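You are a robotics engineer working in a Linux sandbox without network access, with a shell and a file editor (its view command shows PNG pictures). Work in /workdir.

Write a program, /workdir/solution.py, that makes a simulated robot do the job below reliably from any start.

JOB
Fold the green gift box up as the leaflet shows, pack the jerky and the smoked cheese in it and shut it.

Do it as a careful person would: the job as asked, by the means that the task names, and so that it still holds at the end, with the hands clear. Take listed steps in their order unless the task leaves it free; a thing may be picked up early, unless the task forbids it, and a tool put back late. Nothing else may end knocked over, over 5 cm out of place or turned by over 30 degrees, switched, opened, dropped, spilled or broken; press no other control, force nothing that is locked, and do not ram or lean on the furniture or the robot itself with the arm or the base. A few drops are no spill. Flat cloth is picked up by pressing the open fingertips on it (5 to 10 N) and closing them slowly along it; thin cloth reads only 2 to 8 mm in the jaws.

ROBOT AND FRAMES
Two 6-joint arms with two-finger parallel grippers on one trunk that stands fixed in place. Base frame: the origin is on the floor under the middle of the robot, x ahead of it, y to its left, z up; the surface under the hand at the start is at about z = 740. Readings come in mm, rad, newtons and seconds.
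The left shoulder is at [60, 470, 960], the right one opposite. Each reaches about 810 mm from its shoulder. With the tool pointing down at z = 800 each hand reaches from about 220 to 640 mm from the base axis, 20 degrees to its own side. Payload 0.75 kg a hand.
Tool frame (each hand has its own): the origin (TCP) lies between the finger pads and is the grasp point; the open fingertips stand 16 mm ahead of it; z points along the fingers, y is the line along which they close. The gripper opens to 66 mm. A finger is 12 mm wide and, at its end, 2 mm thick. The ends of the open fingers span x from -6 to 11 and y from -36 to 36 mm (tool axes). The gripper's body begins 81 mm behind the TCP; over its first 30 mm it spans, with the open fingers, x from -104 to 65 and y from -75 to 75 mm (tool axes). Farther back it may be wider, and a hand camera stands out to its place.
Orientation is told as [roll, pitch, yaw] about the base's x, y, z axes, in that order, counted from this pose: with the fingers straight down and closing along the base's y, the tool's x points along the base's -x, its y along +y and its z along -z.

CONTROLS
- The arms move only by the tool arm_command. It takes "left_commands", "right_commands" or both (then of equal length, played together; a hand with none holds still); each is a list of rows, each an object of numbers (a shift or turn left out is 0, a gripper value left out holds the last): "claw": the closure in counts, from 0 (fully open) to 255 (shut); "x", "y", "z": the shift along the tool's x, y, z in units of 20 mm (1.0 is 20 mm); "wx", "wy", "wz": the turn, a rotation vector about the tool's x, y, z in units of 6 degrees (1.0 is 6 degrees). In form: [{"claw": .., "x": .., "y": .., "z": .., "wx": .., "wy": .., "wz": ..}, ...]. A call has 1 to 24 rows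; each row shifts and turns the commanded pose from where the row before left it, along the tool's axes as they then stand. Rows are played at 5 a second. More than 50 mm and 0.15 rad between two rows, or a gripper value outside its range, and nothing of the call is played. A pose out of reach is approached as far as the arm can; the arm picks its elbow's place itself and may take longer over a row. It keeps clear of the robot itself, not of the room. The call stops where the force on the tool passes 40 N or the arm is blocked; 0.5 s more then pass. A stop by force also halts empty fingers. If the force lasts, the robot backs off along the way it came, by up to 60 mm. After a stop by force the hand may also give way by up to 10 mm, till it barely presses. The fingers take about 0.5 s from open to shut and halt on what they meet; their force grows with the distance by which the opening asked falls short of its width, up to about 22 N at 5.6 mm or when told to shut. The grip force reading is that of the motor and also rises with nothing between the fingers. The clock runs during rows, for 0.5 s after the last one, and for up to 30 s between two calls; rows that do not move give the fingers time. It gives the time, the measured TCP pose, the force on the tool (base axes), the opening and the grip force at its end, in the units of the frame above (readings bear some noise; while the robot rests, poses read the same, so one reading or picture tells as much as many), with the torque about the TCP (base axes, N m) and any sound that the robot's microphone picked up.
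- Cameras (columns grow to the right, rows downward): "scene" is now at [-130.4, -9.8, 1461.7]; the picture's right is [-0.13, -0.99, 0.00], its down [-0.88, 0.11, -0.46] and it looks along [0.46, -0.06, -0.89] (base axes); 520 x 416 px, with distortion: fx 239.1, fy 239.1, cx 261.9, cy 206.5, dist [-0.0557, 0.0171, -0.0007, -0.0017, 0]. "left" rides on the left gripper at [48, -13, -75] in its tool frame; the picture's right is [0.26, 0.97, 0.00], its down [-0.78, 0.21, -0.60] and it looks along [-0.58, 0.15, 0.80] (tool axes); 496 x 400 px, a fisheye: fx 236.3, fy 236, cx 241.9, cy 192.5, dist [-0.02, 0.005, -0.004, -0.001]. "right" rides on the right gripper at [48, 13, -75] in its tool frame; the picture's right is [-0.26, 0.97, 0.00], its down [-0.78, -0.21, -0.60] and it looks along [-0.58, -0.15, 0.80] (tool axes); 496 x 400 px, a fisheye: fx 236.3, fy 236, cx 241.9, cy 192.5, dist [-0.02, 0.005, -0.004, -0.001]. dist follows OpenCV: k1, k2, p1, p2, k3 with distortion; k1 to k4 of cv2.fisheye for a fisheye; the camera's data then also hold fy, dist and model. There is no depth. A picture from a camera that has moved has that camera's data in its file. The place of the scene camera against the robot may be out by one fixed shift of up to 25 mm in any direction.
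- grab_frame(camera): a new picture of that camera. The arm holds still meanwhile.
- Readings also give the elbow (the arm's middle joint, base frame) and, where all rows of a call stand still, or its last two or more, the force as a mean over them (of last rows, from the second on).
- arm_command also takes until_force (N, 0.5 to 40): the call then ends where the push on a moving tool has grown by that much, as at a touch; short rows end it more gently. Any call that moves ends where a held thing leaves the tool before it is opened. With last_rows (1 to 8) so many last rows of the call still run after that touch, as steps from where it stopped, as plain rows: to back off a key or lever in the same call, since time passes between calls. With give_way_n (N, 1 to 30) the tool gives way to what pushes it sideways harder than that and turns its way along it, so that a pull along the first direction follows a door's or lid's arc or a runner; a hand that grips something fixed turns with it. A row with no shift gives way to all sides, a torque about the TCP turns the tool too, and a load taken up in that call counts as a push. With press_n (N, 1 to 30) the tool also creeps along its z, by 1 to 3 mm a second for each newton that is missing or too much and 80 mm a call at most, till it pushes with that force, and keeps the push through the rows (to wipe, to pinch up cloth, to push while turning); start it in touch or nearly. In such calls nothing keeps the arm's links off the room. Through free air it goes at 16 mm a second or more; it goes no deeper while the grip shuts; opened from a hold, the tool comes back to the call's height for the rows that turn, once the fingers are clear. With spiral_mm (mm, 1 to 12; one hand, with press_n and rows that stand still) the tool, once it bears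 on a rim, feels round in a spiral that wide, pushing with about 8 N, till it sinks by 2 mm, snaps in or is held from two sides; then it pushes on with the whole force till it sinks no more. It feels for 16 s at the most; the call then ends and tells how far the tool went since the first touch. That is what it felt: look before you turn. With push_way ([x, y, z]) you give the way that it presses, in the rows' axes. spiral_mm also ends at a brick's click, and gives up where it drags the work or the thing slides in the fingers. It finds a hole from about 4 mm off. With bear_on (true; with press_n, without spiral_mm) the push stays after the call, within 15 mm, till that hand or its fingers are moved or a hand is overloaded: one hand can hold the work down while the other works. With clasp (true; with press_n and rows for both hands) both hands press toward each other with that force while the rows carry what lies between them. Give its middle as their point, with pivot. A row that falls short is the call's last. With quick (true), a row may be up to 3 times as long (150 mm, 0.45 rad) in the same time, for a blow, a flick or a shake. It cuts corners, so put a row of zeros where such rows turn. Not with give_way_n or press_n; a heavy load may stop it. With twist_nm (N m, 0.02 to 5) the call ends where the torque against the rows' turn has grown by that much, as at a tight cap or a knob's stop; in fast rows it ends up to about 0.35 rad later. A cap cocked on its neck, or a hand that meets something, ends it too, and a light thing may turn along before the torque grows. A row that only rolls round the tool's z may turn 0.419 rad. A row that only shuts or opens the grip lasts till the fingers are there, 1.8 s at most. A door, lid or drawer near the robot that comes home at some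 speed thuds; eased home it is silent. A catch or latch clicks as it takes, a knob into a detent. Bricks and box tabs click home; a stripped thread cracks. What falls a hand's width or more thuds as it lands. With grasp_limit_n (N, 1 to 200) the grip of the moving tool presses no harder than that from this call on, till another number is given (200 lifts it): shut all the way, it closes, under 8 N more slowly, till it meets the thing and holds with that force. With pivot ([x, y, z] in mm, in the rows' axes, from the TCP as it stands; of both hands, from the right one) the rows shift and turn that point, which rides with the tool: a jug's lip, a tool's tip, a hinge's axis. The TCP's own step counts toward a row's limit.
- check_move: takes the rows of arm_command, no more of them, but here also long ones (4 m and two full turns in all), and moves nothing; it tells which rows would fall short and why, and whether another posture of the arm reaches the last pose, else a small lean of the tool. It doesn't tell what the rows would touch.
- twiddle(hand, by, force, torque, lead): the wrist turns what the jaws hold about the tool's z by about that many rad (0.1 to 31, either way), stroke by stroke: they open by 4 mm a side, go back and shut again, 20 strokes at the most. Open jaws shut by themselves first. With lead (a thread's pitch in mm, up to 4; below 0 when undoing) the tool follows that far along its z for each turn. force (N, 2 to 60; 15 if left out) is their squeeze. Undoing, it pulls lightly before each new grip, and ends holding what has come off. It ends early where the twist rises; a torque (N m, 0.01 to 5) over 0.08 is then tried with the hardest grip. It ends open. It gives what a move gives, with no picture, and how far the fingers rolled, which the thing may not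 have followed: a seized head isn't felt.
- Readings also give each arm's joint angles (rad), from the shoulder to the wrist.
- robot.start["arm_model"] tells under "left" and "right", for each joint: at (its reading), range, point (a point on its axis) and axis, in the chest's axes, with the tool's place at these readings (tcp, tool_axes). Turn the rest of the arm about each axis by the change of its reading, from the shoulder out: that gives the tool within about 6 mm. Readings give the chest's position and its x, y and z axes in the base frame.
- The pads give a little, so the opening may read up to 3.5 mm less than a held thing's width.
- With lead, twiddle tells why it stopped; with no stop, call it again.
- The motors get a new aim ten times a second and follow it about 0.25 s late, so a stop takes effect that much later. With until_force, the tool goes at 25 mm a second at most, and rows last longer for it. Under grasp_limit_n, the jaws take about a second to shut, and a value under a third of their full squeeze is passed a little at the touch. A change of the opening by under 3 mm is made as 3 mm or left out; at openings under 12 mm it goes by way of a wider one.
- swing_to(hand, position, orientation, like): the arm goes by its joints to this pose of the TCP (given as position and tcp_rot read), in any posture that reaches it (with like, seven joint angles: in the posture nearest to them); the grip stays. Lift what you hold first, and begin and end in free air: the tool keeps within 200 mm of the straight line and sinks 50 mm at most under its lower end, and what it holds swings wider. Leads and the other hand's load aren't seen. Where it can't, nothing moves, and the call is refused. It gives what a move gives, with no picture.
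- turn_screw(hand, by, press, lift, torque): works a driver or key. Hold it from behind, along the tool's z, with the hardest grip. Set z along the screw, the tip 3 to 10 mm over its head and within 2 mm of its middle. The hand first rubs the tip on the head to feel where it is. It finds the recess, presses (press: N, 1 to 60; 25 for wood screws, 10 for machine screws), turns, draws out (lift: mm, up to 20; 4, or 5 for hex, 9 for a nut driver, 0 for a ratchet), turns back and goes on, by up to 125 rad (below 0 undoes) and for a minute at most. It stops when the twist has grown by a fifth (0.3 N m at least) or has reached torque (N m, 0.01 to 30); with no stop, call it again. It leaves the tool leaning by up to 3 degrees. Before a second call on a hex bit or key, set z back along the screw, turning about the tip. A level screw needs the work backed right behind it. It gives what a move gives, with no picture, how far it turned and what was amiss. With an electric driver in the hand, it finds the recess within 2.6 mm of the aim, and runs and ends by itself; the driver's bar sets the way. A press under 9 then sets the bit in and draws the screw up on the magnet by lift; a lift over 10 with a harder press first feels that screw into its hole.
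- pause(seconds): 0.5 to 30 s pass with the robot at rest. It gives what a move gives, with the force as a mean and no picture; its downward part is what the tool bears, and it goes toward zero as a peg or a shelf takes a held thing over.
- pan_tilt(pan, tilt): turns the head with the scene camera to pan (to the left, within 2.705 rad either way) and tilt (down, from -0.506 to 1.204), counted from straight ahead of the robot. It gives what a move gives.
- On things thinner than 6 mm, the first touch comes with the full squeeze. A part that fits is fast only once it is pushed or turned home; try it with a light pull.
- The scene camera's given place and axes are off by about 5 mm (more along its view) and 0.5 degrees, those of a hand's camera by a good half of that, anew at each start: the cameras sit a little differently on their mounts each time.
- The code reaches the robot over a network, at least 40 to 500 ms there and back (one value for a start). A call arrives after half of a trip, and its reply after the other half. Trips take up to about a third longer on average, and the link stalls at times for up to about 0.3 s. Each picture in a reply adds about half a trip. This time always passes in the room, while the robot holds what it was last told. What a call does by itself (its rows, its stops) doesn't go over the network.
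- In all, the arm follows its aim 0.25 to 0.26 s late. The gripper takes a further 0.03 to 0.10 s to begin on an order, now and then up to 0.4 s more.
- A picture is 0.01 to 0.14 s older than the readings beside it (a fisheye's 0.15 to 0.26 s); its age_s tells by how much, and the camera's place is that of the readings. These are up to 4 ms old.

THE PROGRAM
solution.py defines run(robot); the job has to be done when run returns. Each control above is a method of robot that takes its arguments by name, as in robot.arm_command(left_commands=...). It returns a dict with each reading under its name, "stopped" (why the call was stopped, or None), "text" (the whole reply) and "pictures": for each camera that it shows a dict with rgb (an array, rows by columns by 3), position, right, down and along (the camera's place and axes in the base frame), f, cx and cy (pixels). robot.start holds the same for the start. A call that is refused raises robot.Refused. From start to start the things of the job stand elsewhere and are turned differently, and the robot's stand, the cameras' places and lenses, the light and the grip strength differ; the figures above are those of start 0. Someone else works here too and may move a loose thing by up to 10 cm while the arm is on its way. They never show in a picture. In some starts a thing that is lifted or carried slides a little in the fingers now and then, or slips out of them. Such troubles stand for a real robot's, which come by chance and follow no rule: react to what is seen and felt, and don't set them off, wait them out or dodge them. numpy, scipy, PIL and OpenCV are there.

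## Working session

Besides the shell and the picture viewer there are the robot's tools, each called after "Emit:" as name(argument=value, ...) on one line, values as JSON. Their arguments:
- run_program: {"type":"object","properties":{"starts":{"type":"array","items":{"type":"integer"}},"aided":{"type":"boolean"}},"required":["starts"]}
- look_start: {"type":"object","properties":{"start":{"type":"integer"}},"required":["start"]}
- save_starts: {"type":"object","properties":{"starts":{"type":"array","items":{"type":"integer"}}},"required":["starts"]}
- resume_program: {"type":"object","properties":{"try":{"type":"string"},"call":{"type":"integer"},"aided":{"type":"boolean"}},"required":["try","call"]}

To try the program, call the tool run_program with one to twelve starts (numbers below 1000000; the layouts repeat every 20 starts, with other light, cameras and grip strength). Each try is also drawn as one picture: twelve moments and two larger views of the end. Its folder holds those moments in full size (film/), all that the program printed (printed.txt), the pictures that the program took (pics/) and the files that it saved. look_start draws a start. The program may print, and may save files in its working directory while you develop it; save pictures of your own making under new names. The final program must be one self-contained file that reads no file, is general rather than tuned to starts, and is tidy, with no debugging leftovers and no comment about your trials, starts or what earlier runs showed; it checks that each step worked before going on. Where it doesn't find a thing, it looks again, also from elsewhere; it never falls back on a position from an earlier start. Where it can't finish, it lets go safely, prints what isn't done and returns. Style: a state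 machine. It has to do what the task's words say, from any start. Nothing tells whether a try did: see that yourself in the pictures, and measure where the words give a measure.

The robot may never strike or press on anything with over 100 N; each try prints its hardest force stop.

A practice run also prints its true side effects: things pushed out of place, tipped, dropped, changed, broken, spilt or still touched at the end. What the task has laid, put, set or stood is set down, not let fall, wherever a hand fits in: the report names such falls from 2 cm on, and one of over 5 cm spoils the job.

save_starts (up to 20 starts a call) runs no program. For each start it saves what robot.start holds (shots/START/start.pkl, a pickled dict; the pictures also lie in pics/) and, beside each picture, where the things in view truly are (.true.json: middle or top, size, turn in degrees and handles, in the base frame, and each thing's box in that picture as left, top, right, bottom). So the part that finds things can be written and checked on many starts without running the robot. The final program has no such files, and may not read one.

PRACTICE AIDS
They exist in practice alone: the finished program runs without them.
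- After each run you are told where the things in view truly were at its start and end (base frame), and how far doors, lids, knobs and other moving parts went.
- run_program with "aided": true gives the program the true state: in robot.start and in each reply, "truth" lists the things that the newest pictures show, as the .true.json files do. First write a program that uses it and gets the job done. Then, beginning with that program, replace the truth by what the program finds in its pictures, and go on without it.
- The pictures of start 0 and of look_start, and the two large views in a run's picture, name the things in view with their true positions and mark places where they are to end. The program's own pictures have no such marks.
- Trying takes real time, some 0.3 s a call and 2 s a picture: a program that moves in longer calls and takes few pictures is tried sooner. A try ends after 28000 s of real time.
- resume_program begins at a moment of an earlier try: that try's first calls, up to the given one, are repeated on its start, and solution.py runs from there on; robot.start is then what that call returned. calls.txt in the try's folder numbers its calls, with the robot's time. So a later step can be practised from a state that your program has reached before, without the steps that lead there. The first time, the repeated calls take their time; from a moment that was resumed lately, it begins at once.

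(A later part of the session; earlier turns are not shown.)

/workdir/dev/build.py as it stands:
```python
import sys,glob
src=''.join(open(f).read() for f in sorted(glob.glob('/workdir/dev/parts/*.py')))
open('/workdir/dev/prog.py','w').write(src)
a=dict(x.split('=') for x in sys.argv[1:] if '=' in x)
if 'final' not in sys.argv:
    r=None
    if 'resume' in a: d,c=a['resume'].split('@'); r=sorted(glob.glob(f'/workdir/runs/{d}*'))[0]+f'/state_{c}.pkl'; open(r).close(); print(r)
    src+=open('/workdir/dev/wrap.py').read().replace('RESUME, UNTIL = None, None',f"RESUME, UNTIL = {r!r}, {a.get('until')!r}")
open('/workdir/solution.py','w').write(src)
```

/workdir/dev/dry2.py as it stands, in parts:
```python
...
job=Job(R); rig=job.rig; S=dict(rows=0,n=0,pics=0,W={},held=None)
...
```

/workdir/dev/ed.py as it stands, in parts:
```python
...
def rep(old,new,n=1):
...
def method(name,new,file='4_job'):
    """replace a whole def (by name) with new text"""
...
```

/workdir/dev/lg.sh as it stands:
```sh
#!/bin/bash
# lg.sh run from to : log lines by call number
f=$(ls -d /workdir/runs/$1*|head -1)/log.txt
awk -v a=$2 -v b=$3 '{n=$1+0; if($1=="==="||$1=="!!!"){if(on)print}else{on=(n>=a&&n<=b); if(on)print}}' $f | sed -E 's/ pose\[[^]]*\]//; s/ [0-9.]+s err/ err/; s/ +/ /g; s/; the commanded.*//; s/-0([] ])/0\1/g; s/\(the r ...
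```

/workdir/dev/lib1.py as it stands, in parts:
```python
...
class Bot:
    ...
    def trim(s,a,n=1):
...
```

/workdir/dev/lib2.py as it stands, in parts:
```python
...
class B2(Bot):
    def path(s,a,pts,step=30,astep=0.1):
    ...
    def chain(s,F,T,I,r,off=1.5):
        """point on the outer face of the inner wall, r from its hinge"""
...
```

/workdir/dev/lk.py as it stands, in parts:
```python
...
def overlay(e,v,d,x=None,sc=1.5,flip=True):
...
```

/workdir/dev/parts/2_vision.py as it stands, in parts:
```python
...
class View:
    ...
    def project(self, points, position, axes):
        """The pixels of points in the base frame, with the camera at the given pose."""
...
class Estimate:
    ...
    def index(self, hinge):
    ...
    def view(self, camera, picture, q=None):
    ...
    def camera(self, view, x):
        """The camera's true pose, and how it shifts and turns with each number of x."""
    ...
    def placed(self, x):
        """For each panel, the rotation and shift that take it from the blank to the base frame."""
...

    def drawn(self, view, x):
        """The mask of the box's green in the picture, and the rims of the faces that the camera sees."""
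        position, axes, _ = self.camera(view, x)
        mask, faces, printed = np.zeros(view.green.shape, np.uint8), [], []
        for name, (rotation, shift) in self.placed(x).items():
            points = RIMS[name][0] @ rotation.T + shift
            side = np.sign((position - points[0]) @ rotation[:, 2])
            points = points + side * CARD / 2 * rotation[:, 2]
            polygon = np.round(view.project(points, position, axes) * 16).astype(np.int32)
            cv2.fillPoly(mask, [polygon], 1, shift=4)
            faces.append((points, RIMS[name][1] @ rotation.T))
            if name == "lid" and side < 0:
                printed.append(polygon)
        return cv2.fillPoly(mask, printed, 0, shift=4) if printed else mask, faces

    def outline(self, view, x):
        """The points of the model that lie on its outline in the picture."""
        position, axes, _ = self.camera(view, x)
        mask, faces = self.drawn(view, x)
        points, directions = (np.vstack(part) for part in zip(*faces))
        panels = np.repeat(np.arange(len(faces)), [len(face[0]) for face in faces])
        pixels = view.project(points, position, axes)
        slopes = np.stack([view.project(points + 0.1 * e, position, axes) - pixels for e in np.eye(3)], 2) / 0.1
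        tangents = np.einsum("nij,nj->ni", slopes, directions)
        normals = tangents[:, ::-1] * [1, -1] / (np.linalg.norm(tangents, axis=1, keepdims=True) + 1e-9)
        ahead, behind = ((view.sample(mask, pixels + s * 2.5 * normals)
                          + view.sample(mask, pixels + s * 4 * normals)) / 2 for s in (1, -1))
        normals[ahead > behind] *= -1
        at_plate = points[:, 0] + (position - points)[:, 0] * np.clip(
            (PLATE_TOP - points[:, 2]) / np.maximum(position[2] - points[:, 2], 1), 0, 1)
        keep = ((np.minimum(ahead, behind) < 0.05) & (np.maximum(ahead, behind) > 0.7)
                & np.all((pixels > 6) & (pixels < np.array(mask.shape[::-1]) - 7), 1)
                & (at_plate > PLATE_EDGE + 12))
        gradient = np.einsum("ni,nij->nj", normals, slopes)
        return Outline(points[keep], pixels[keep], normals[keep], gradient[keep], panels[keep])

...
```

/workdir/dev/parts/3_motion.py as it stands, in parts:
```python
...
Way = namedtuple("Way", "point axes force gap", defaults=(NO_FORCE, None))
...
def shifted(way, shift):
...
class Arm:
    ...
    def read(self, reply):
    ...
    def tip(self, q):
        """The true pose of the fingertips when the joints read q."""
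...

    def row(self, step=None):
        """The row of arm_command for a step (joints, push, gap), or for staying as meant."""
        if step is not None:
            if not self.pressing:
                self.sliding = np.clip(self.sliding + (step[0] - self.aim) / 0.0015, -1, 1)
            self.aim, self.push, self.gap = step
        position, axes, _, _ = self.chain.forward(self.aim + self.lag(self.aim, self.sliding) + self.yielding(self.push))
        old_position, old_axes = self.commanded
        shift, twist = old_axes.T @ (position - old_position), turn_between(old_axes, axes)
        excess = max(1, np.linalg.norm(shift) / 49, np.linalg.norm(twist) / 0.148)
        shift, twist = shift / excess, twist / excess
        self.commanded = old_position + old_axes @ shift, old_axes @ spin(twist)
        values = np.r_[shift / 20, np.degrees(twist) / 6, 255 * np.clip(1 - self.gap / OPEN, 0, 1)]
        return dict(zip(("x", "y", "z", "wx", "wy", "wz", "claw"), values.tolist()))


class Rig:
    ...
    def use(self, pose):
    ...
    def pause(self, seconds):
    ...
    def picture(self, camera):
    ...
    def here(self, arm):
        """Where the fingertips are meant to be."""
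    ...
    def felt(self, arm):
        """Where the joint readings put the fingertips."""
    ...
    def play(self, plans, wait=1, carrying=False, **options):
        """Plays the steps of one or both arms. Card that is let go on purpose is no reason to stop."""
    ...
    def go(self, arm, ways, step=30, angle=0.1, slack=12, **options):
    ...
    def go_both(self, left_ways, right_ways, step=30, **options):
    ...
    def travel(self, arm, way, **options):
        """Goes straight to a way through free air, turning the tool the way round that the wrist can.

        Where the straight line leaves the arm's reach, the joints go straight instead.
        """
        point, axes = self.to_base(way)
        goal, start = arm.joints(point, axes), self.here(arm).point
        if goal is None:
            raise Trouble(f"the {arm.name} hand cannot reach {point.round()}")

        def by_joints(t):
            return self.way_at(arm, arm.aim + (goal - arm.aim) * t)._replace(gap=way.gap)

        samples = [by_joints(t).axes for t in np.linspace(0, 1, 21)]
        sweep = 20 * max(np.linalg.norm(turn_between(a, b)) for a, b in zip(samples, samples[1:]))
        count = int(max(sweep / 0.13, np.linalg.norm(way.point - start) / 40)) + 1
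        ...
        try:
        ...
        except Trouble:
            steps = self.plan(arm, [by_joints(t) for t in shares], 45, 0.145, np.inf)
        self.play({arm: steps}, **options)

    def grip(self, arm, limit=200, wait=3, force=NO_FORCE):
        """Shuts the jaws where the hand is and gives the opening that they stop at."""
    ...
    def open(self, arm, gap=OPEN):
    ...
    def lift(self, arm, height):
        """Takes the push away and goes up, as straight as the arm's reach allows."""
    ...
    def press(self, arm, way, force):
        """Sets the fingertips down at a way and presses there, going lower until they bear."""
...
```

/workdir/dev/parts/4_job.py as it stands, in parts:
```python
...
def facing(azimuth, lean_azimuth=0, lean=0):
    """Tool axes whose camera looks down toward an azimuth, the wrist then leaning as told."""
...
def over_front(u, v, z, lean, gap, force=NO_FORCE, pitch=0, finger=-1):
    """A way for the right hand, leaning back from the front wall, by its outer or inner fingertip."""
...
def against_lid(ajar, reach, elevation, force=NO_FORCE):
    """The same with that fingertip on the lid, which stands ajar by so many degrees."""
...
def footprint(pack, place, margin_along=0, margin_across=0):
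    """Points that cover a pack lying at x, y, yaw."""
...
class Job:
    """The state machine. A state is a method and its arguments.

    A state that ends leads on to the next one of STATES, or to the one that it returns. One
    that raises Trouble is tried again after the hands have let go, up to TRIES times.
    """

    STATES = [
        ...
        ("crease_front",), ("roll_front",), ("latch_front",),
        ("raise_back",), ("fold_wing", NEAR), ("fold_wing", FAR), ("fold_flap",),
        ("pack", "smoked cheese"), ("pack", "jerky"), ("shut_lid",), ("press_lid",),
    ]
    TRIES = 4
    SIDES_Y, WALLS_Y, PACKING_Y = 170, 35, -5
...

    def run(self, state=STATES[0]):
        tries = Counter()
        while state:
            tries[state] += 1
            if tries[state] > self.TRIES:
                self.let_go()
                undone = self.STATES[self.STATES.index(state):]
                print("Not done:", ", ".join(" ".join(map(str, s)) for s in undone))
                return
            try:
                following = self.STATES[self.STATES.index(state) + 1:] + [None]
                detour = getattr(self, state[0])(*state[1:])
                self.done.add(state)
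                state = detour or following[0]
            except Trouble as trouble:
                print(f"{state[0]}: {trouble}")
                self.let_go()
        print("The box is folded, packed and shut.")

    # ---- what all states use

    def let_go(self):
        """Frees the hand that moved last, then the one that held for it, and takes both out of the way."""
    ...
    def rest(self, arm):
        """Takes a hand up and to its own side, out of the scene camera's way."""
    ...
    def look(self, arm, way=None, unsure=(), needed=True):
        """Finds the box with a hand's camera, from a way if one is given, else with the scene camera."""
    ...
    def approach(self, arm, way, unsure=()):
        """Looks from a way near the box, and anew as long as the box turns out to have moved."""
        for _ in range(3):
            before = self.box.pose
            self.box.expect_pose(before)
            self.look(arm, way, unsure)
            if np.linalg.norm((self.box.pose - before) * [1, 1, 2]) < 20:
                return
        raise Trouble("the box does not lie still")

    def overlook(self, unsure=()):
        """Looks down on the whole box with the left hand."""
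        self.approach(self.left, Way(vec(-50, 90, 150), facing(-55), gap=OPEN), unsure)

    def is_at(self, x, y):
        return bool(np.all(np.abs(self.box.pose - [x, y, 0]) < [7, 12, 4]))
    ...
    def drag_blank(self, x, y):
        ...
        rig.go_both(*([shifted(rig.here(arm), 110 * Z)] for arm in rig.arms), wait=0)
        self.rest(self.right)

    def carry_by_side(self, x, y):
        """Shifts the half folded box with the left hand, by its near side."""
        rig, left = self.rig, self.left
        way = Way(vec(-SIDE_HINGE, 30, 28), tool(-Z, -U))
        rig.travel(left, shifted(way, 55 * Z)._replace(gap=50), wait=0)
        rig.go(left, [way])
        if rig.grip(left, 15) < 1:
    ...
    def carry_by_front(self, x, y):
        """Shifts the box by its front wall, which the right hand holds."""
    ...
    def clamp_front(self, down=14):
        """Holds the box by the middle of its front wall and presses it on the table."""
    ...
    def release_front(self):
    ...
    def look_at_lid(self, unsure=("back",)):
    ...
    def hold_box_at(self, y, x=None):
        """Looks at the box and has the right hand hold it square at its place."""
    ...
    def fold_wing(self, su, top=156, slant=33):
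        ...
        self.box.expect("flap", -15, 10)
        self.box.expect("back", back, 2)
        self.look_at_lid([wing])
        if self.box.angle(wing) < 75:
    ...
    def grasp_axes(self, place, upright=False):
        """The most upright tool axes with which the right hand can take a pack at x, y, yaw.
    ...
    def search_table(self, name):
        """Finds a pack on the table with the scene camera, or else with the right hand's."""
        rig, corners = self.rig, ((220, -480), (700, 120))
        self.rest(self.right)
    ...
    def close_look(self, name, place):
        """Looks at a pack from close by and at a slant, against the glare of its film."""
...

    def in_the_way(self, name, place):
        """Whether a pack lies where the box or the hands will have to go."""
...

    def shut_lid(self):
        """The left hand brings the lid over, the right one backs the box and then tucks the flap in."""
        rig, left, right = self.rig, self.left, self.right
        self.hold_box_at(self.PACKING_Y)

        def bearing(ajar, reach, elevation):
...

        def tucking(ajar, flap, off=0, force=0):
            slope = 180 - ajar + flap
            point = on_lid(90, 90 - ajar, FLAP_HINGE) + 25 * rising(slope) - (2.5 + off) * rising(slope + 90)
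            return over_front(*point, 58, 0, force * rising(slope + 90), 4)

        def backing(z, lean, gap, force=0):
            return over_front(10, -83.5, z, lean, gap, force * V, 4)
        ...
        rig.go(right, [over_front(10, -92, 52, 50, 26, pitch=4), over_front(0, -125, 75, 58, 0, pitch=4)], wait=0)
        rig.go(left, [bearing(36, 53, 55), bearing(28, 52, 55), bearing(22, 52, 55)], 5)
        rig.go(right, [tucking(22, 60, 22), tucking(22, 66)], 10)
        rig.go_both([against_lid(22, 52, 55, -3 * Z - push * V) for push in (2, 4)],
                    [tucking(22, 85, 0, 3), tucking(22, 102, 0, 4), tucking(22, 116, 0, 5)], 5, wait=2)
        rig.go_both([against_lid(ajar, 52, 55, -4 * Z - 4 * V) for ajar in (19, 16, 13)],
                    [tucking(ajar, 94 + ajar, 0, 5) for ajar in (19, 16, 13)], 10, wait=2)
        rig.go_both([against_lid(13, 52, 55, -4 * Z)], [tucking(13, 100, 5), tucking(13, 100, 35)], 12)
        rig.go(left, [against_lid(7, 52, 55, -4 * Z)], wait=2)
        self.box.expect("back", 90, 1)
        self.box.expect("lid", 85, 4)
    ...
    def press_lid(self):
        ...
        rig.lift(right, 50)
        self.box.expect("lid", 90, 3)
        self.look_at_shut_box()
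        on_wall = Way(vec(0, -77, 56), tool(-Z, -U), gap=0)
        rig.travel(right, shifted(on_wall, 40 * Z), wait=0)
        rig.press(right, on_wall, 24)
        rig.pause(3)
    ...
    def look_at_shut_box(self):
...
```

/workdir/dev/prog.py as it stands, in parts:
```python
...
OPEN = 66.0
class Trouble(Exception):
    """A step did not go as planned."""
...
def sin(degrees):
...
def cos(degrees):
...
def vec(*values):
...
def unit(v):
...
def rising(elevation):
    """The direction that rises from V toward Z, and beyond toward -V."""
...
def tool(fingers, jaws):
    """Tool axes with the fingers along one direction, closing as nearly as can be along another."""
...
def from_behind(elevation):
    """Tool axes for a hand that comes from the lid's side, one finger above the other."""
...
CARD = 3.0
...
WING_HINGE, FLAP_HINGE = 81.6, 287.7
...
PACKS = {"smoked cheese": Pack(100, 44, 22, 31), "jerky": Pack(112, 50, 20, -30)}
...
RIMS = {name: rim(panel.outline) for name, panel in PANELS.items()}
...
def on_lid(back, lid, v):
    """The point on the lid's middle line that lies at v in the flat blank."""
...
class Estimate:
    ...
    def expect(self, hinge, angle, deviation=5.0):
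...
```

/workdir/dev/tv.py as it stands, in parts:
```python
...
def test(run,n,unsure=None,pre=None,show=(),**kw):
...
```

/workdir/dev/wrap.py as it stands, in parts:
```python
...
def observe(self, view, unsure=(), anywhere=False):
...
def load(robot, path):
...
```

```bash
cd /workdir; cat dev/tv.py; for s in 22 23 24 26 28 33 37; do awk '/=== press_lid/{on=1} on&&/LOOK/{print FILENAME,$0}' runs/054_start$s/log.txt | sed -E 's/runs.054_start//; s/.log.txt//; s/ pose\[[^]]*\]//; s/ +/ /g' | cut -c1-150|head -5; done
```

```text
import sys,time; sys.path.insert(0,'/workdir/dev')
from lk import *
TN = {'front': 'front wall', 'top': 'wall top', 'inner': 'inner wall', 'back': 'back wall', 'lid': 'lid', 'flap': 'lid flap'}
for su,n in ((1,'right'),(-1,'left')):
    TN['side',su]=n+' side'; TN['wing',su]=n+' lid wing'
    for sv,m in ((-1,'front'),(1,'back')): TN['ear',su,sv]=f'{n} {m} ear'
def test(run,n,unsure=None,pre=None,show=(),**kw):
    e,v,d=load(run,n); u=d['unsure'] if unsure is None else unsure
    if pre: pre(e)
    b=d['T']['green gift box']; tb=vec(*b['centre'][:2],b['yaw']); e0=e.pose-tb; t=time.time(); ok=e.observe(v,u,**kw); t=time.time()-t
    f=e.fit(v,e.x,e.spread,e.x,0.05)
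    print(run,n,d['where'],ok,f'n{f.matched} s{f.share:.2f} {t:.1f}s',e0,'->',e.pose-tb,*[f"{h}={e.angle(h):.0f}~{e.doubt(h):.0f}/{d['T']['green gift box '+TN[h]]['now']:.0f}" for h in [*u,*show]])
    return e,v,d
def truth_x(e,d,x=None):
    x=e.x.copy() if x is None else x.copy()
    for h in HINGES:
        t=d['T'].get('green gift box '+TN[h])
        if t: x[e.index(h)]=t['now']
    return x
22 548 LOOK right True n165 s0.71 2.0s err[14.1 4.4 1.3] Lid=91~1/92 Fl=92~2/88
22 558 LOOK right True n123 s0.84 1.6s err[4.5 7.1 0.2] Lid=89~1/91
23 628 LOOK right True n147 s0.66 1.4s err[28.8 6.8 0.1] Lid=91~1/92 Fl=92~2/88
23 638 LOOK right True n138 s0.75 1.8s err[6.2 6.9 0.1] I=94~1/91 Lid=91~1/92 Fl=91~2/87
24 547 LOOK right True n161 s0.68 1.7s err[7.7 4.5 1.1] Lid=91~1/92 Fl=92~2/87
24 557 LOOK right True n147 s0.70 1.6s err[22.6 3.4 -0.3] Lid=90~1/92
26 545 LOOK right True n172 s0.64 1.7s err[31.1 -0.1 0.1] Lid=91~1/92 Fl=92~2/88
26 555 LOOK right False n111 s0.56 1.7s err[31.1 -0.1 0.1] I=94~1/91 Lid=91~8/92 Fl=92~2/88
26 556 LOOK scene False n4 s0.02 1.8s err[31.1 -0.1 0.1] I=94~1/91 Lid=91~8/92 Fl=92~2/88
26 573 LOOK right True n148 s0.72 1.7s err[3.1 0.5 0. ] I=94~1/91 Lid=91~1/92 Fl=91~2/87
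26 583 LOOK right True n167 s0.64 1.8s err[22.9 0.6 0.5] I=94~1/90 Lid=91~1/92 Fl=91~2/87
28 556 LOOK right True n180 s0.76 1.5s err[6.7 3.5 1.2] B=89~1/49 Lid=-6~2/54 Fl=90~2/3 Lw=87~1/84
28 573 LOOK right True n177 s0.72 1.8s err[7. 3.6 1.1] B=89~1/49 Lid=-3~2/54 Fl=90~2/3 Lw=87~1/84
28 591 LOOK right True n179 s0.76 1.8s err[7.2 3.6 1. ] B=89~1/49 Lid=-2~2/54 Fl=88~1/3 Lw=87~1/84
28 608 LOOK right True n185 s0.79 1.9s err[7.3 3.8 0.9] B=88~1/49 Lid=-3~2/54 Fl=88~1/3
33 580 LOOK right True n163 s0.72 1.9s err[10.1 -1.7 0.6] Lid=90~1/92 Fl=91~2/88
33 590 LOOK right True n130 s0.85 0.7s err[ 9.6 -1.2 0.5] Lid=88~1/91
37 582 LOOK right True n175 s0.65 1.7s err[28.6 1.5 -0. ] Lid=91~1/93 Fl=91~2/87
37 592 LOOK right True n162 s0.59 1.7s err[47.1 1.6 -0.2] Lid=91~1/93 Fl=91~2/86
```

```bash
cd /workdir; python3 dev/lk.py 054_start37@592 054_start26@555 054_start28@556 054_start33@590; cat dev/lk.py | head -30
```

```text
054_start37@592 look:951 True [403.1  -1.4   0.8] [90. 86. 94. 90. 91. 91. 90. 88. 90. 90. 89. 88. 89. 90.]
054_start26@555 look:951 False [394.1  -5.1  -0.9] [90. 86. 94. 90. 91. 92. 90. 88. 90. 90. 89. 88. 89. 90.]
054_start28@556 look:951 True [373.7  -0.5   3.2] [90. 86. 94. 89. -6. 90. 90. 89. 90. 90. 90. 87. 90. 90.]
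054_start33@590 look:951 True [366.6  -2.2  -0.5] [90. 86. 94. 90. 88. 91. 90. 88. 90. 90. 88. 88. 90. 90.]
import sys,pickle,glob; sys.path.insert(0,'/workdir/dev')
from prog import *
np.set_printoptions(precision=1,suppress=True,linewidth=220)
def load(run,n):
    d=pickle.load(open(sorted(glob.glob(f'/workdir/runs/{run}*'))[0]+f'/look_{int(n):03d}.pkl','rb'))
    def make(c,dd): o=c.__new__(c); o.__dict__.update(dd); return o
    e=make(Estimate,dict(x=d['x'].copy(),spread=d['P'].copy(),mounts=d['mounts'],chains={h:make(Chain,c) for h,c in d['chains'].items()}))
    return e,e.view(d['cam'],d['pic'],d['q']),d
def overlay(e,v,d,x=None,sc=1.5,flip=True):
    x=e.x if x is None else x
    im=cv2.resize((255*(d['pic']['rgb'][...,::-1]/255.)**0.75).astype(np.uint8),None,fx=sc,fy=sc,interpolation=cv2.INTER_CUBIC)
    o=e.outline(v,x)
    for p in v.edges: cv2.circle(im,tuple(np.round((p+.5)*sc-.5).astype(int).tolist()),0,(255,0,0),-1)
    for p in o.pixels: cv2.circle(im,tuple(np.round((p+.5)*sc-.5).astype(int).tolist()),1,(0,0,255),-1)
    return im[::-1,::-1].copy() if flip and d['cam']!='scene' else im
if __name__=='__main__':
    ims=[]
    for a in sys.argv[1:]:
        r,n=a.split('@'); e,v,d=load(r,n); ok=e.observe(v,d['unsure']); print(a,d['where'],ok,e.pose,e.x[e.FOLDS].round())
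        im=cv2.resize(overlay(e,v,d),(620,500),interpolation=cv2.INTER_AREA); cv2.putText(im,a,(5,20),0,.6,(0,0,255),2); ims.append(im)
    c=min(len(ims),2) if len(ims)==4 else min(len(ims),3)
    while len(ims)%c: ims.append(ims[0]*0)
    cv2.imwrite('/workdir/v.png',np.vstack([np.hstack(ims[i:i+c]) for i in range(0,len(ims),c)]))
```

View /workdir/v.png

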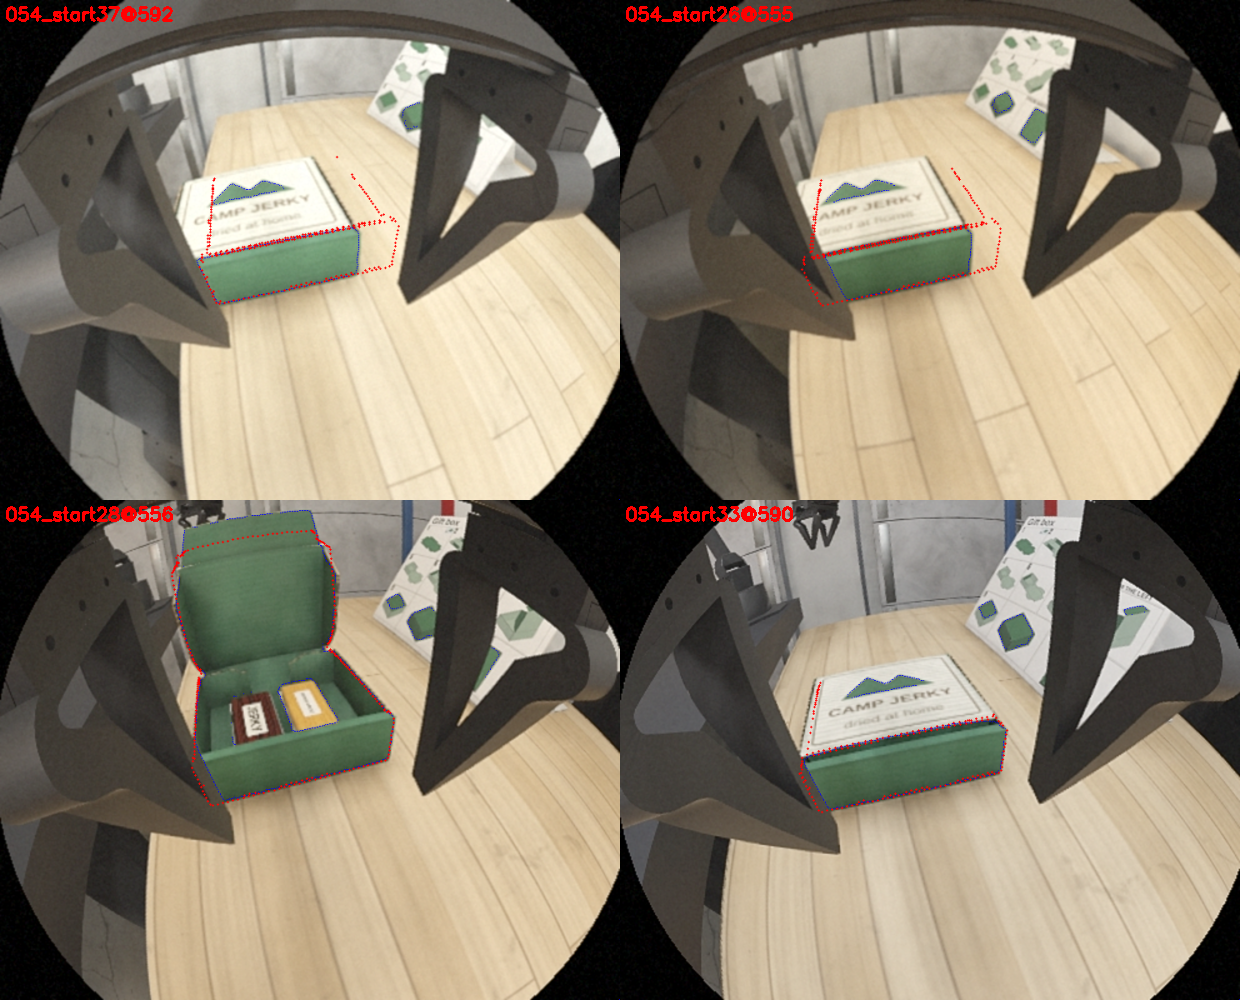

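```bash
cd /workdir; cat dev/ed.py; python3 - <<'EOF'
import sys; sys.path.insert(0,'dev')
p='dev/parts/2_vision.py'; s=open(p).read()
old=s[s.index('    def drawn(self, view, x):'):s.index('    def outline(self, view, x):')]
new='''    def drawn(self, view, x):
        """The mask of the box's green in the picture, and the rims of the faces that the camera sees.

        The lid's printed outside is not green, nor are the dark rims beside it.
        """
        def fill(points, value):
            cv2.fillPoly(mask, [np.round(view.project(points, position, axes) * 16).astype(np.int32)], value, shift=4)

        position, axes, _ = self.camera(view, x)
        mask, faces, printed = np.zeros(view.green.shape, np.uint8), [], None
        for name, (rotation, shift) in self.placed(x).items():
            points = RIMS[name][0] @ rotation.T + shift
            side = np.sign((position - points[0]) @ rotation[:, 2])
            points = points + side * CARD / 2 * rotation[:, 2]
            fill(points, 1)
            faces.append((points, RIMS[name][1] @ rotation.T))
            if name == "lid" and side < 0:
                printed = points + np.outer(0.1 * RIMS[name][0][:, 0], rotation[:, 0])
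        if printed is not None:
            fill(printed, 0)
        return mask, faces

'''
open(p,'w').write(s.replace(old,new))
EOF
python3 dev/build.py; cat > /tmp/t.py <<'EOF'
import sys; sys.path.insert(0,'/workdir/dev')
from tv import *
for r,ns in {22:(548,558),23:(628,638),24:(547,557),26:(545,555,573),33:(580,590),37:(582,592),28:(556,)}.items():
    for n in ns:
        e,v,d=load(f'054_start{r}',ns[0]); p=e.pose
        def pre(e): e.x[e.POSE]=p
        test(f'054_start{r}',n,['back','lid'],pre)
EOF
python3 /tmp/t.py
```

```text
import glob
def rep(old,new,n=1):
    hits=[f for f in glob.glob('/workdir/dev/parts/*.py')+['/workdir/dev/wrap.py'] if old in open(f).read()]
    assert len(hits)==1,(hits,old[:70]); s=open(hits[0]).read(); assert n==0 or s.count(old)==n,(s.count(old),old[:70])
    open(hits[0],'w').write(s.replace(old,new))
def method(name,new,file='4_job'):
    """replace a whole def (by name) with new text"""
    import re
    p=f'/workdir/dev/parts/{file}.py'; s=open(p).read(); m=re.search(rf'^( {{0,4}})def {name}\(',s,re.M); ind=len(m.group(1))
    e=re.compile(rf'\n\n+(?= {{0,{ind}}}\S)').search(s,m.end()); end=e.start() if e else len(s.rstrip())
    open(p,'w').write(s[:m.start()]+new.strip('\n')+s[end:])
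054_start22 548 look:951 True n180 s0.85 0.6s [10.7  1.9  0.9] -> [21.7  7.4  0.3] back=89~5/89 lid=92~6/92
054_start22 558 look:951 True n108 s0.81 2.1s [10.7  1.9  0.9] -> [21.7  6.7 -0. ] back=88~5/88 lid=91~6/91
054_start23 628 look:951 True n159 s0.81 2.0s [7.8 5.  1. ] -> [29.   6.7  0.1] back=89~5/88 lid=92~6/92
054_start23 638 look:951 True n136 s0.88 0.9s [7.8 5.  1. ] -> [6.7 6.2 0.7] back=89~5/88 lid=92~6/92
054_start24 547 look:951 True n173 s0.84 2.1s [4.7 3.7 0.9] -> [17.2  4.7 -0. ] back=97~5/88 lid=82~6/92
054_start24 557 look:951 True n148 s0.92 1.9s [4.7 3.7 0.9] -> [2.8 4.2 0.7] back=89~5/88 lid=91~6/92
054_start26 545 look:951 True n168 s0.80 3.3s [ 8.4 -0.9  0.8] -> [31.  -0.1  0.2] back=98~5/88 lid=81~6/92
054_start26 555 look:951 True n155 s0.80 2.5s [ 8.4 -0.9  0.8] -> [5.6 0.3 0.5] back=89~5/88 lid=92~6/92
054_start26 573 look:951 True n159 s0.78 3.1s [ 8.4 -0.9  0.8] -> [28.   0.  -0.1] back=91~4/88 lid=90~6/92
054_start33 580 look:951 True n175 s0.95 0.9s [12.5 -2.4  0.9] -> [10.2 -1.7  0.6] back=89~5/88 lid=92~6/92
054_start33 590 look:951 True n129 s0.96 0.8s [12.5 -2.4  0.9] -> [11.3 -1.5  0.7] back=88~5/88 lid=91~6/91
054_start37 582 look:951 True n171 s0.82 2.2s [13.7 -0.1 -0.5] -> [28.8  1.7 -0.1] back=97~5/88 lid=82~6/93
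054_start37 592 look:951 True n167 s0.87 0.9s [13.7 -0.1 -0.5] -> [11.3  1.1 -0.4] back=89~5/88 lid=92~6/93
054_start28 556 look:951 True n206 s0.76 2.6s [ 2.9  1.  -1.4] -> [6.7 3.6 0.8] back=46~2/49 lid=59~2/54
```

```bash
cd /workdir; cat > /tmp/t.py <<'EOF'
import sys; sys.path.insert(0,'/workdir/dev')
from tv import *
ims=[]
for r,n in ((23,628),(26,545)):
    e,v,d=load(f'054_start{r}',n)
    a=overlay(e,v,d,sc=2.5); e.observe(v,['back','lid']); b=overlay(e,v,d,sc=2.5)
    ims.append(np.hstack([a[250:680,300:900],b[250:680,300:900]]))
cv2.imwrite('v.png',np.vstack(ims))
EOF
python3 /tmp/t.py
```

```text
(no output)
```

View /workdir/v.png

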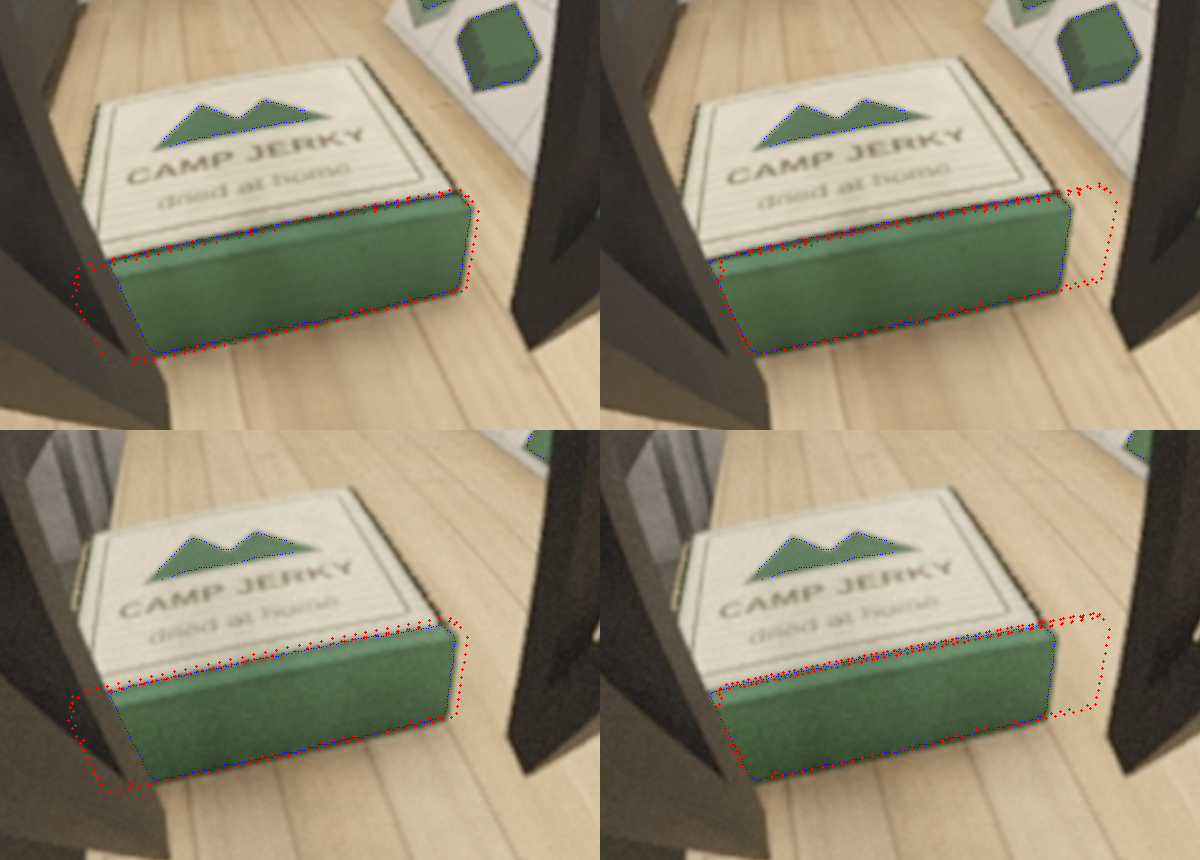

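```bash
cd /workdir; python3 - <<'EOF'
import sys; sys.path.insert(0,'dev')
from ed import *
rep('''    def row(self, step=None):''','''    def trim(self):
        """Takes part of what the fingertips miss their aim by in free air for a drift of the command."""
        position, axes = self.commanded
        self.commanded = position + 0.3 * np.clip(self.tip(self.q)[0] - self.tip(self.aim)[0], -4, 4), axes

    def row(self, step=None):''')
rep('''        self.play({arm: steps}, **options)
''','''        self.play({arm: steps}, **options)
        arm.trim()
''')
method('run','''
    def run(self, state=STATES[0]):
        setbacks = Counter()
        while state and setbacks[state] < self.TRIES:
            try:
                detour = getattr(self, state[0])(*state[1:])
            except Trouble as trouble:
                print(f"{state[0]}: {trouble}")
                self.let_go()
                detour = state
            if detour:
                setbacks[state] += 1
                state = detour
            else:
                self.done.add(state)
                state = (self.STATES + [None])[self.STATES.index(state) + 1]
        if state:
            self.let_go()
            print("Not done:", ", ".join(" ".join(map(str, s)) for s in self.STATES[self.STATES.index(state):]))
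        else:
            print("The box is folded, packed and shut.")
''')
rep('''    A state that ends leads on to the next one of STATES, or to the one that it returns. One
    that raises Trouble is tried again after the hands have let go, up to TRIES times.
''','''    A state that ends leads on to the next one of STATES, or back to the one that it returns. One
    that raises Trouble is tried again after the hands have let go. Each has TRIES tries.
''')
rep("TRIES = 4","TRIES = 6")
method('fold_flap','''
    def turn_flap(self, top=122, low=18):
        """Bends the flap over by its edge, with the lid laid back so that the hand can follow it."""
        rig, left = self.rig, self.left
        back, lid = self.box.angle("back"), self.box.angle("lid")
        start = np.clip(self.box.angle("flap"), -12, 140 - back - lid)

        def holding(back_wall, lid_fold, angle, off=0, gap=None):
            slope = back_wall + lid_fold + angle
            return Way(on_lid(back_wall, lid_fold, FLAP_HINGE) + (14 + off) * rising(slope), from_behind(slope), gap=gap)

        rig.travel(left, holding(back, lid, start, 70, 50), wait=0)
        rig.go(left, [holding(back, lid, start)])
        if rig.grip(left) < 1:
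            raise Trouble("the flap is not between the fingers")
        if lid > 8:
            rig.go(left, [holding(*folds, start) for folds in np.linspace((back, lid), (30, -12), 10)[1:]], angle=0.142)
            back, lid = 30, 0
        rig.go(left, [holding(np.interp(a, [start, start + 85], [back, low]), lid, a)
                      for a in np.linspace(start, top, 18)[1:]], angle=0.142)
        rig.pause(3)
        rig.go(left, [holding(np.interp(a, [68, top], [back, low]), lid, a) for a in np.linspace(top, 68, 7)[1:]],
               angle=0.142, wait=0)
        rig.open(left, 24)
        rig.go(left, [holding(back, lid, 68, 50)], wait=0)
        self.box.expect("flap", 68)
        self.box.expect("back", 33)

    def fold_flap(self):
        self.hold_box_at(self.WALLS_Y)
        if self.box.angle("flap") < 55:
            self.turn_flap()
            self.look_at_lid(["back", "lid", "flap"])
            if self.box.angle("flap") < 45:
                raise Trouble("the flap has not stayed up")
        self.carry_by_front(self.work_x, self.PACKING_Y)
        self.release_front()
        self.rest(self.left)
''')
rep('''        rig.go(left, [bearing(36, 53, 55), bearing(28, 52, 55), bearing(22, 52, 55)], 5)
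        rig.go(right, [tucking(22, 60, 22), tucking(22, 66)], 10)
        rig.go_both([against_lid(22, 52, 55, -3 * Z - push * V) for push in (2, 4)],
                    [tucking(22, 85, 0, 3), tucking(22, 102, 0, 4), tucking(22, 116, 0, 5)], 5, wait=2)
        rig.go_both([against_lid(ajar, 52, 55, -4 * Z - 4 * V) for ajar in (19, 16, 13)],
                    [tucking(ajar, 94 + ajar, 0, 5) for ajar in (19, 16, 13)], 10, wait=2)
        rig.go_both([against_lid(13, 52, 55, -4 * Z)], [tucking(13, 100, 5), tucking(13, 100, 35)], 12)
        rig.go(left, [against_lid(7, 52, 55, -4 * Z)], wait=2)
''','''        rig.go(left, [bearing(36, 53, 55)], 5, wait=0)
        if not any(self.tuck_flap(ajar) for ajar in (24, 30, 35)):
            raise Trouble("the flap does not go in behind the front wall")
        rig.go(left, [against_lid(7, 52, 55, -4 * Z)], wait=2)
''')
rep('''        def tucking(ajar, flap, off=0, force=0):
            slope = 180 - ajar + flap
            point = on_lid(90, 90 - ajar, FLAP_HINGE) + 25 * rising(slope) - (2.5 + off) * rising(slope + 90)
            return over_front(*point, 58, 0, force * rising(slope + 90), 4)

''','')
rep('''    def shut_lid(self):
''','''    def tuck_flap(self, wide):
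        """Pushes the flap in while the lid stands ajar, lowers both, and feels whether it went in."""
        rig, left, right, lower = self.rig, self.left, self.right, np.linspace(wide, 13, 5)[1:]

        def tucking(ajar, flap, off=0, force=0):
            slope = 180 - ajar + flap
            point = on_lid(90, 90 - ajar, FLAP_HINGE) + 25 * rising(slope) - (2.5 + off) * rising(slope + 90)
            return over_front(*point, 58, 0, force * rising(slope + 90), 4)

        rig.go(left, [against_lid(wide, 52, 55, 3 * rising(270 - wide))], 4)
        rig.go(right, [tucking(wide, 60, 22), tucking(wide, 66)], 10)
        rig.go_both([against_lid(wide, 52, 55, -3 * Z - push * V) for push in (2, 4)],
                    [tucking(wide, 85, 0, 3), tucking(wide, 102, 0, 4), tucking(wide, 116, 0, 5)], 5, wait=2)
        rig.go_both([against_lid(ajar, 52, 55, -4 * Z - 4 * V) for ajar in lower],
                    [tucking(ajar, min(94 + ajar, 116), 0, 5) for ajar in lower], 10, wait=2)
        given_way = rig.felt(right)[1] - rig.here(right).point[1]
        rig.go_both([against_lid(13, 52, 55, -4 * Z)], [tucking(13, 100, 5), tucking(13, 100, 35)], 12)
        return given_way > 3

    def shut_lid(self):
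''')
rep('''        self.box.expect("lid", 90, 3)
        self.look_at_shut_box()
        on_wall''','''        self.box.expect("lid", 90, 3)
        if self.lid_gap() > 20:
            self.look_at_lid(["back", "lid", "flap"])
            return ("fold_flap",)
        on_wall''')
rep('''        self.look_at_shut_box()
        self.rest(right)
''','''        if self.lid_gap() > 4:
            raise Trouble("the lid is not down")
        self.rest(right)
''')
method('look_at_shut_box','''
    def lid_gap(self):
        """Looks by how many degrees the lid stands ajar."""
        self.look(self.right, Way(vec(-28, -215, 135), facing(90, -90, 10), gap=OPEN), ["back", "lid", "flap"])
        return 180 - self.box.angle("back") - self.box.angle("lid")
''')
rep('''        self.box.expect("back", back, 2)
        self.look_at_lid([wing])''','''        self.box.expect("back", back, 3)
        self.box.expect("lid", lid, 4)
        self.look_at_lid([wing])''')
rep('''    def in_the_way(self, name, place):''','''    def pull_in(self, name, place):
        """Draws a pack that lies too far off nearer, with the fingertips lightly on its near end."""
        rig, right, shoulder = self.rig, self.right, self.right.chain.points[0] * [1, 1, 0]
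        spot = min(footprint(PACKS[name], place, -13, -13), key=lambda point: np.linalg.norm(point - shoulder))
        inward = unit(shoulder - spot)
        way = Way(spot + PACKS[name].height * Z, tool(-sin(48) * inward - cos(48) * Z, np.cross(inward, Z)), gap=0)
        rig.use(vec(0, 0, 0))
        rig.travel(right, shifted(way, 30 * inward + 45 * Z), wait=0)
        rig.press(right, way, 4)
        right.pressing, way = False, rig.here(right)
        rig.go(right, [shifted(way, 90 * inward)._replace(force=-4 * Z)], 8)
        rig.lift(right, 60)

    def in_the_way(self, name, place):''')
rep('''        self.rest(self.right)
        view = rig.picture("scene")
        bare = view.woody & (view.light > -0.4) & (view.yellow < 0.14)
        place = self.close_look(name, place)
        axes, camera = self.grasp_axes(place), self.box.camera(view, self.box.x)[:2]
        if axes is None:
            raise Trouble(f"the {name} is out of reach")
''','''        for _ in range(3):
            self.rest(self.right)
            view = rig.picture("scene")
            place = self.close_look(name, place)
            axes = self.grasp_axes(place)
            if axes is not None:
                break
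            self.pull_in(name, place)
            place = self.search_table(name)
        else:
            raise Trouble(f"the {name} is out of reach")
        bare, camera = view.woody & (view.light > -0.4) & (view.yellow < 0.14), self.box.camera(view, self.box.x)[:2]
''')
rep("corners = self.rig, ((220, -480), (700, 120))","corners = self.rig, ((220, -480), (740, 120))")
EOF
python3 dev/build.py; cat dev/dry2.py | head -60; grep -n "===" runs/054_start39/log.txt | tail -8
```

```text
"""kinematic dry run of dev/prog.py: python3 dev/dry2.py <layout> [leaflet x] ; reports reach and clearances"""
import sys,pickle,json,glob,inspect; sys.path.insert(0,'/workdir/dev')
import prog; from prog import *; from clear import clear
np.set_printoptions(precision=0,suppress=True,linewidth=200)
s=int(sys.argv[1]); st=pickle.load(open(f'/workdir/shots/{s}/start.pkl','rb')); T={}
for f in glob.glob(f'/workdir/shots/{s}/pics/*.true.json'):
    for t in json.load(open(f))['things']: T[t['name']]=vec(*t.get('centre',[0,0])[:2],t.get('yaw',0))
def where():
    fr=inspect.currentframe(); out=[]
    while fr:
        if type(fr.f_locals.get('self')).__name__=='Job' and fr.f_code.co_name!='run': out.append(f'{fr.f_code.co_name}:{fr.f_lineno}')
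        fr=fr.f_back
    return out
class R: start=st; Refused=KeyError
job=Job(R); rig=job.rig; S=dict(rows=0,n=0,pics=0,W={},held=None)
_row=Arm.row
def row(a,step=None):
    c=a.commanded[0]; r=_row(a,step); W=S['W']
    def low(k,v): W[k]=min(W.get(k,999),v)
    c,PA,PB=clear(*[(*x.tip(x.aim),x.gap) for x in rig.arms]); P=PA if a is job.left else PB
    low('hands',c); low('table',P[:144,2].min()-740); low('plate',np.hypot(np.maximum(P[:,0]-165,0),np.maximum(P[:,2]-820,0)).min())
    L=job.leaflet or 480; m=(P[:,1]>-100)&(P[:,2]<1010)
    if m.any(): low('leaflet',(L+(P[m,2]-740)*0.3-P[m,0]).min())
    for n in PACKS:
        if n!=S['held'] and not any(k in ' '.join(where()) for k in ('pack','set_aside','shut_lid','press_lid')):
            from clear import dist; low('food',dist(footprint(PACKS[n],T[n])+vec(0,0,762),*a.tip(a.aim),a.gap))
    low('limit',np.degrees(np.minimum(a.aim-a.chain.limits[:,0],a.chain.limits[:,1]-a.aim).min()))
    low('lagging',8-np.linalg.norm(a.commanded[0]-a.chain.forward(a.aim+a.lag(a.aim,a.sliding)+a.yielding(a.push))[0]))
    fr=inspect.currentframe(); names=[]
    while fr: names.append(fr.f_code.co_name); fr=fr.f_back
    if 'travel' in names:
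        e=job.box; pts=np.vstack([RIMS[n][0]@r_.T+t for n,(r_,t) in e.placed(e.x).items()])
        from clear import dist; low('box',dist(pts,*a.tip(a.aim),a.gap))
    return r
Arm.row=row
LIM=dict(hands=12,table=10,plate=30,leaflet=5,limit=2,lagging=0,box=8,food=6)
def call(self,control,**kw):
    S['n']+=1; w=where(); fn=' '.join(w)
    if control=='arm_command': S['rows']+=max(len(v) for k,v in kw.items() if k.endswith('commands'))+2.5
    if control=='pause': S['rows']+=5*kw['seconds']
    for a in self.arms:
        a.q=a.aim.copy(); a.opening=a.gap
        if a.gap<1: a.opening=55 if 'lever_up' in fn else 2 if a is job.left or 'crease_front' in fn else PACKS[S['held']].width if ('pack' in fn or 'set_aside' in fn) and S['held'] else 8 if job.box.angle('front')>20 else 0
    if 'latch_front' in fn and job.left.push[2]<-25: self.clicks+=2
    bad={k:round(v) for k,v in S['W'].items() if v<LIM[k]}; S['W']={}
    if bad: print(S['n'],' '.join(w[:3]),bad)
    return dict(stopped=None,text="")
Rig.call=call
class FV: woody=light=yellow=1; light=0; yellow=0; sample=staticmethod(lambda im,p:np.all([np.linalg.norm(p[:,None,:2]-footprint(PACKS[n],T[n])[None,:,:2],axis=2).min(1)>6 for n in PACKS],0)*1.0); project=staticmethod(lambda p,*a:p)
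def pic(self,c): S['pics']+=1; self.last_view=FV; return FV
Rig.picture=pic; Estimate.camera=lambda *a:(0,0,0)
def obs(self,v,unsure=(),anywhere=False,held=False):
    if anywhere: self.x[self.POSE]=T['green gift box']
    return True
Estimate.observe=obs; Estimate.touched=lambda *a:None
Estimate.find_pack=lambda s_,v,n,lo,hi:(0.8,T[n]) if np.all(T[n][:2]>lo) and np.all(T[n][:2]<hi) else (0,None)
Job.find_leaflet=lambda s_:float(sys.argv[2]) if len(sys.argv)>2 else 600
_pick,_put=Job.pick,Job.put
def pick(s_,n,*a): S['held']=n; return _pick(s_,n,*a)
def put(s_,n,way):
339:=== fold_wing (-1,) call 377 t=830
356:=== fold_wing (1,) call 396 t=877
379:=== fold_flap () call 422 t=943
398:=== pack ('smoked cheese',) call 443 t=991
419:=== pack ('smoked cheese',) call 463 t=1040
442:=== pack ('smoked cheese',) call 487 t=1092
465:=== pack ('smoked cheese',) call 511 t=1143
494:=== END 541 1200.9 F=90 T=85 I=95 B=31 Lid=-1 Fl=69 Rs=89 Rw=89 RFe=90 RBe=90 Ls=89 Lw=87 LFe=90 LBe=90
```

```bash
cd /workdir; python3 - <<'EOF'
import sys; sys.path.insert(0,'dev')
from ed import *
rep('''            self.look_at_lid(["back", "lid", "flap"])
            return ("fold_flap",)
        on_wall''','''            return ("shut_lid",)
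        on_wall''')
method('hold_box_at','''
    def hold_box_at(self, y, x=None, unsure=("back",)):
        """Looks at the box and has the right hand hold it square at its place."""
        x = x or self.work_x
        self.look_at_lid(unsure)
        if not self.is_at(x, y):
            self.clamp_front(0)
            self.carry_by_front(x, y)
            self.look_at_lid()
        self.clamp_front()
''')
rep('''        self.hold_box_at(self.PACKING_Y)
''','''        self.hold_box_at(self.PACKING_Y, unsure=["back", "lid", "flap"])
        if self.box.angle("flap") < 45:
            return ("fold_flap",)
''')
EOF
python3 dev/build.py; sed -n 60,90p dev/dry2.py; python3 dev/dry2.py 19 560 | tail -30
```

```text
def put(s_,n,way):
    _put(s_,n,way); p,ax=rig.to_base(way); old=T[n]; T[n]=vec(*p[:2],np.degrees(np.arctan2(ax[1,1],ax[0,1]))+90); S['held']=None; print('   put',n,old,'->',T[n])
Job.pick,Job.put=pick,put
job.run(); print('calls',S['n'],'seconds',S['rows']/5,'pictures',S['pics'])
   put jerky [ 462. -203.  -70.] -> [ 465. -250.  -70.]
295 latch_front:1380 {'hands': 10}
389 pick:1606 set_aside:1671 pack:1707 {'leaflet': -27}
390 pick:1607 set_aside:1671 pack:1707 {'leaflet': -45}
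391 pick:1608 set_aside:1671 pack:1707 {'leaflet': -60}
392 pick:1610 set_aside:1671 pack:1707 {'leaflet': -57}
393 set_aside:1672 pack:1707 {'leaflet': -55}
   put smoked cheese [619. -72.   5.] -> [ 510. -370.  205.]
   put smoked cheese [ 510. -370.  205.] -> [399.   1. 270.]
   put jerky [ 465. -250.  -70.] -> [338.   1. 270.]
shut_lid: the flap does not go in behind the front wall
464 rest:957 let_go:936 {'box': 0}
shut_lid: the flap does not go in behind the front wall
503 rest:957 let_go:936 {'box': 0}
shut_lid: the flap does not go in behind the front wall
542 rest:957 let_go:936 {'box': 0}
shut_lid: the flap does not go in behind the front wall
581 rest:957 let_go:936 {'box': 0}
shut_lid: the flap does not go in behind the front wall
620 rest:957 let_go:936 {'box': 0}
shut_lid: the flap does not go in behind the front wall
659 rest:957 let_go:936 {'box': 0}
Not done: shut_lid, press_lid
calls 670 seconds 1118.1 pictures 70
```

```bash
cd /workdir; python3 - <<'EOF'
p='dev/dry2.py'; s=open(p).read()
s=s.replace("job.run();","""_tuck,_pull=Job.tuck_flap,Job.pull_in
Job.tuck_flap=lambda s_,w:_tuck(s_,w) or True
def pull(s_,n,pl): _pull(s_,n,pl); T[n]=T[n]+90*np.r_[unit(vec(60,-470)-T[n][:2]),0]; print('   pulled',T[n])
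Job.pull_in=pull
if len(sys.argv)>3: T['smoked cheese']=vec(*map(float,sys.argv[3].split(',')))
job.run();""")
open(p,'w').write(s)
EOF
python3 dev/dry2.py 19 760 681,-14,4 | tail -12; python3 dev/build.py resume=054_start39@463 until=shut_lid; dev/lg.sh 054_start39 464 480 120 | head -20
```

```text
   put jerky [ 462. -203.  -70.] -> [ 465. -250.  -70.]
278 latch_front:1380 {'hands': 10}
   pulled [608. -67.   4.]
   put smoked cheese [608. -67.   4.] -> [ 510. -370.  204.]
   put smoked cheese [ 510. -370.  204.] -> [399.   1. 270.]
   put jerky [ 465. -250.  -70.] -> [338.   1. 270.]
The box is folded, packed and shut.
calls 468 seconds 767.0 pictures 67
/workdir/runs/054_start39/state_463.pkl
464 look:949 r[-1 -115 127] e[-1 0 -3] F[-7 -9 -1] o66 box[-5 -1 1 -1 0]
466 LOOK right True n221 s0.91 err[5. 1.2 0.5] B=30~1/31 Fl=65~1/69 RBe=94~3/90
466 PACK right smoked cheese 0.00 [358. -64.8 66. ] err[-323. -50.8] 62
466 PACK right jerky 0.00 [306. -46.8 39. ] err[-155. 203.2] -72
467 rest:942 r[311 -319 199] e[1 1 -1] F[7 4 0] o66 box[363 0 1 0 0]
468 PACK scene smoked cheese 0.39 [694. -14. 3.] err[13. 0.] -1
469 rest:942 r[310 -320 199] e[0 0 -1] F[5 2 0] o66 box[363 0 1 0 0]
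471 close_look:1564 r[516 -143 72] e[1 0 -3] F[-11 -8 0] o66 box[363 0 1 0 0]
473 PACK right smoked cheese 0.50 [684. -14. 3.] err[3. 0.] -1
474 close_look:1564 r[547 -194 71] e[-1 0 -4] F[-13 -6 0] o66 box[363 0 1 0 0]
476 PACK right smoked cheese 0.31 [684. -16. 3.] err[ 3. -2.] -1
477 close_look:1564 r[480 -101 73] e[-1 0 -2] F[-13 -11 1] o66 box[363 0 1 0 0]
478 close_look:1564 r[477 -96 73] e[-1 -1 -2] F[-10 -10 1] o66 box[363 0 1 0 0]
480 PACK right smoked cheese 0.30 [720. 20. 0.] err[39. 34.] -4
!!! TROUBLE the smoked cheese is out of reach
```

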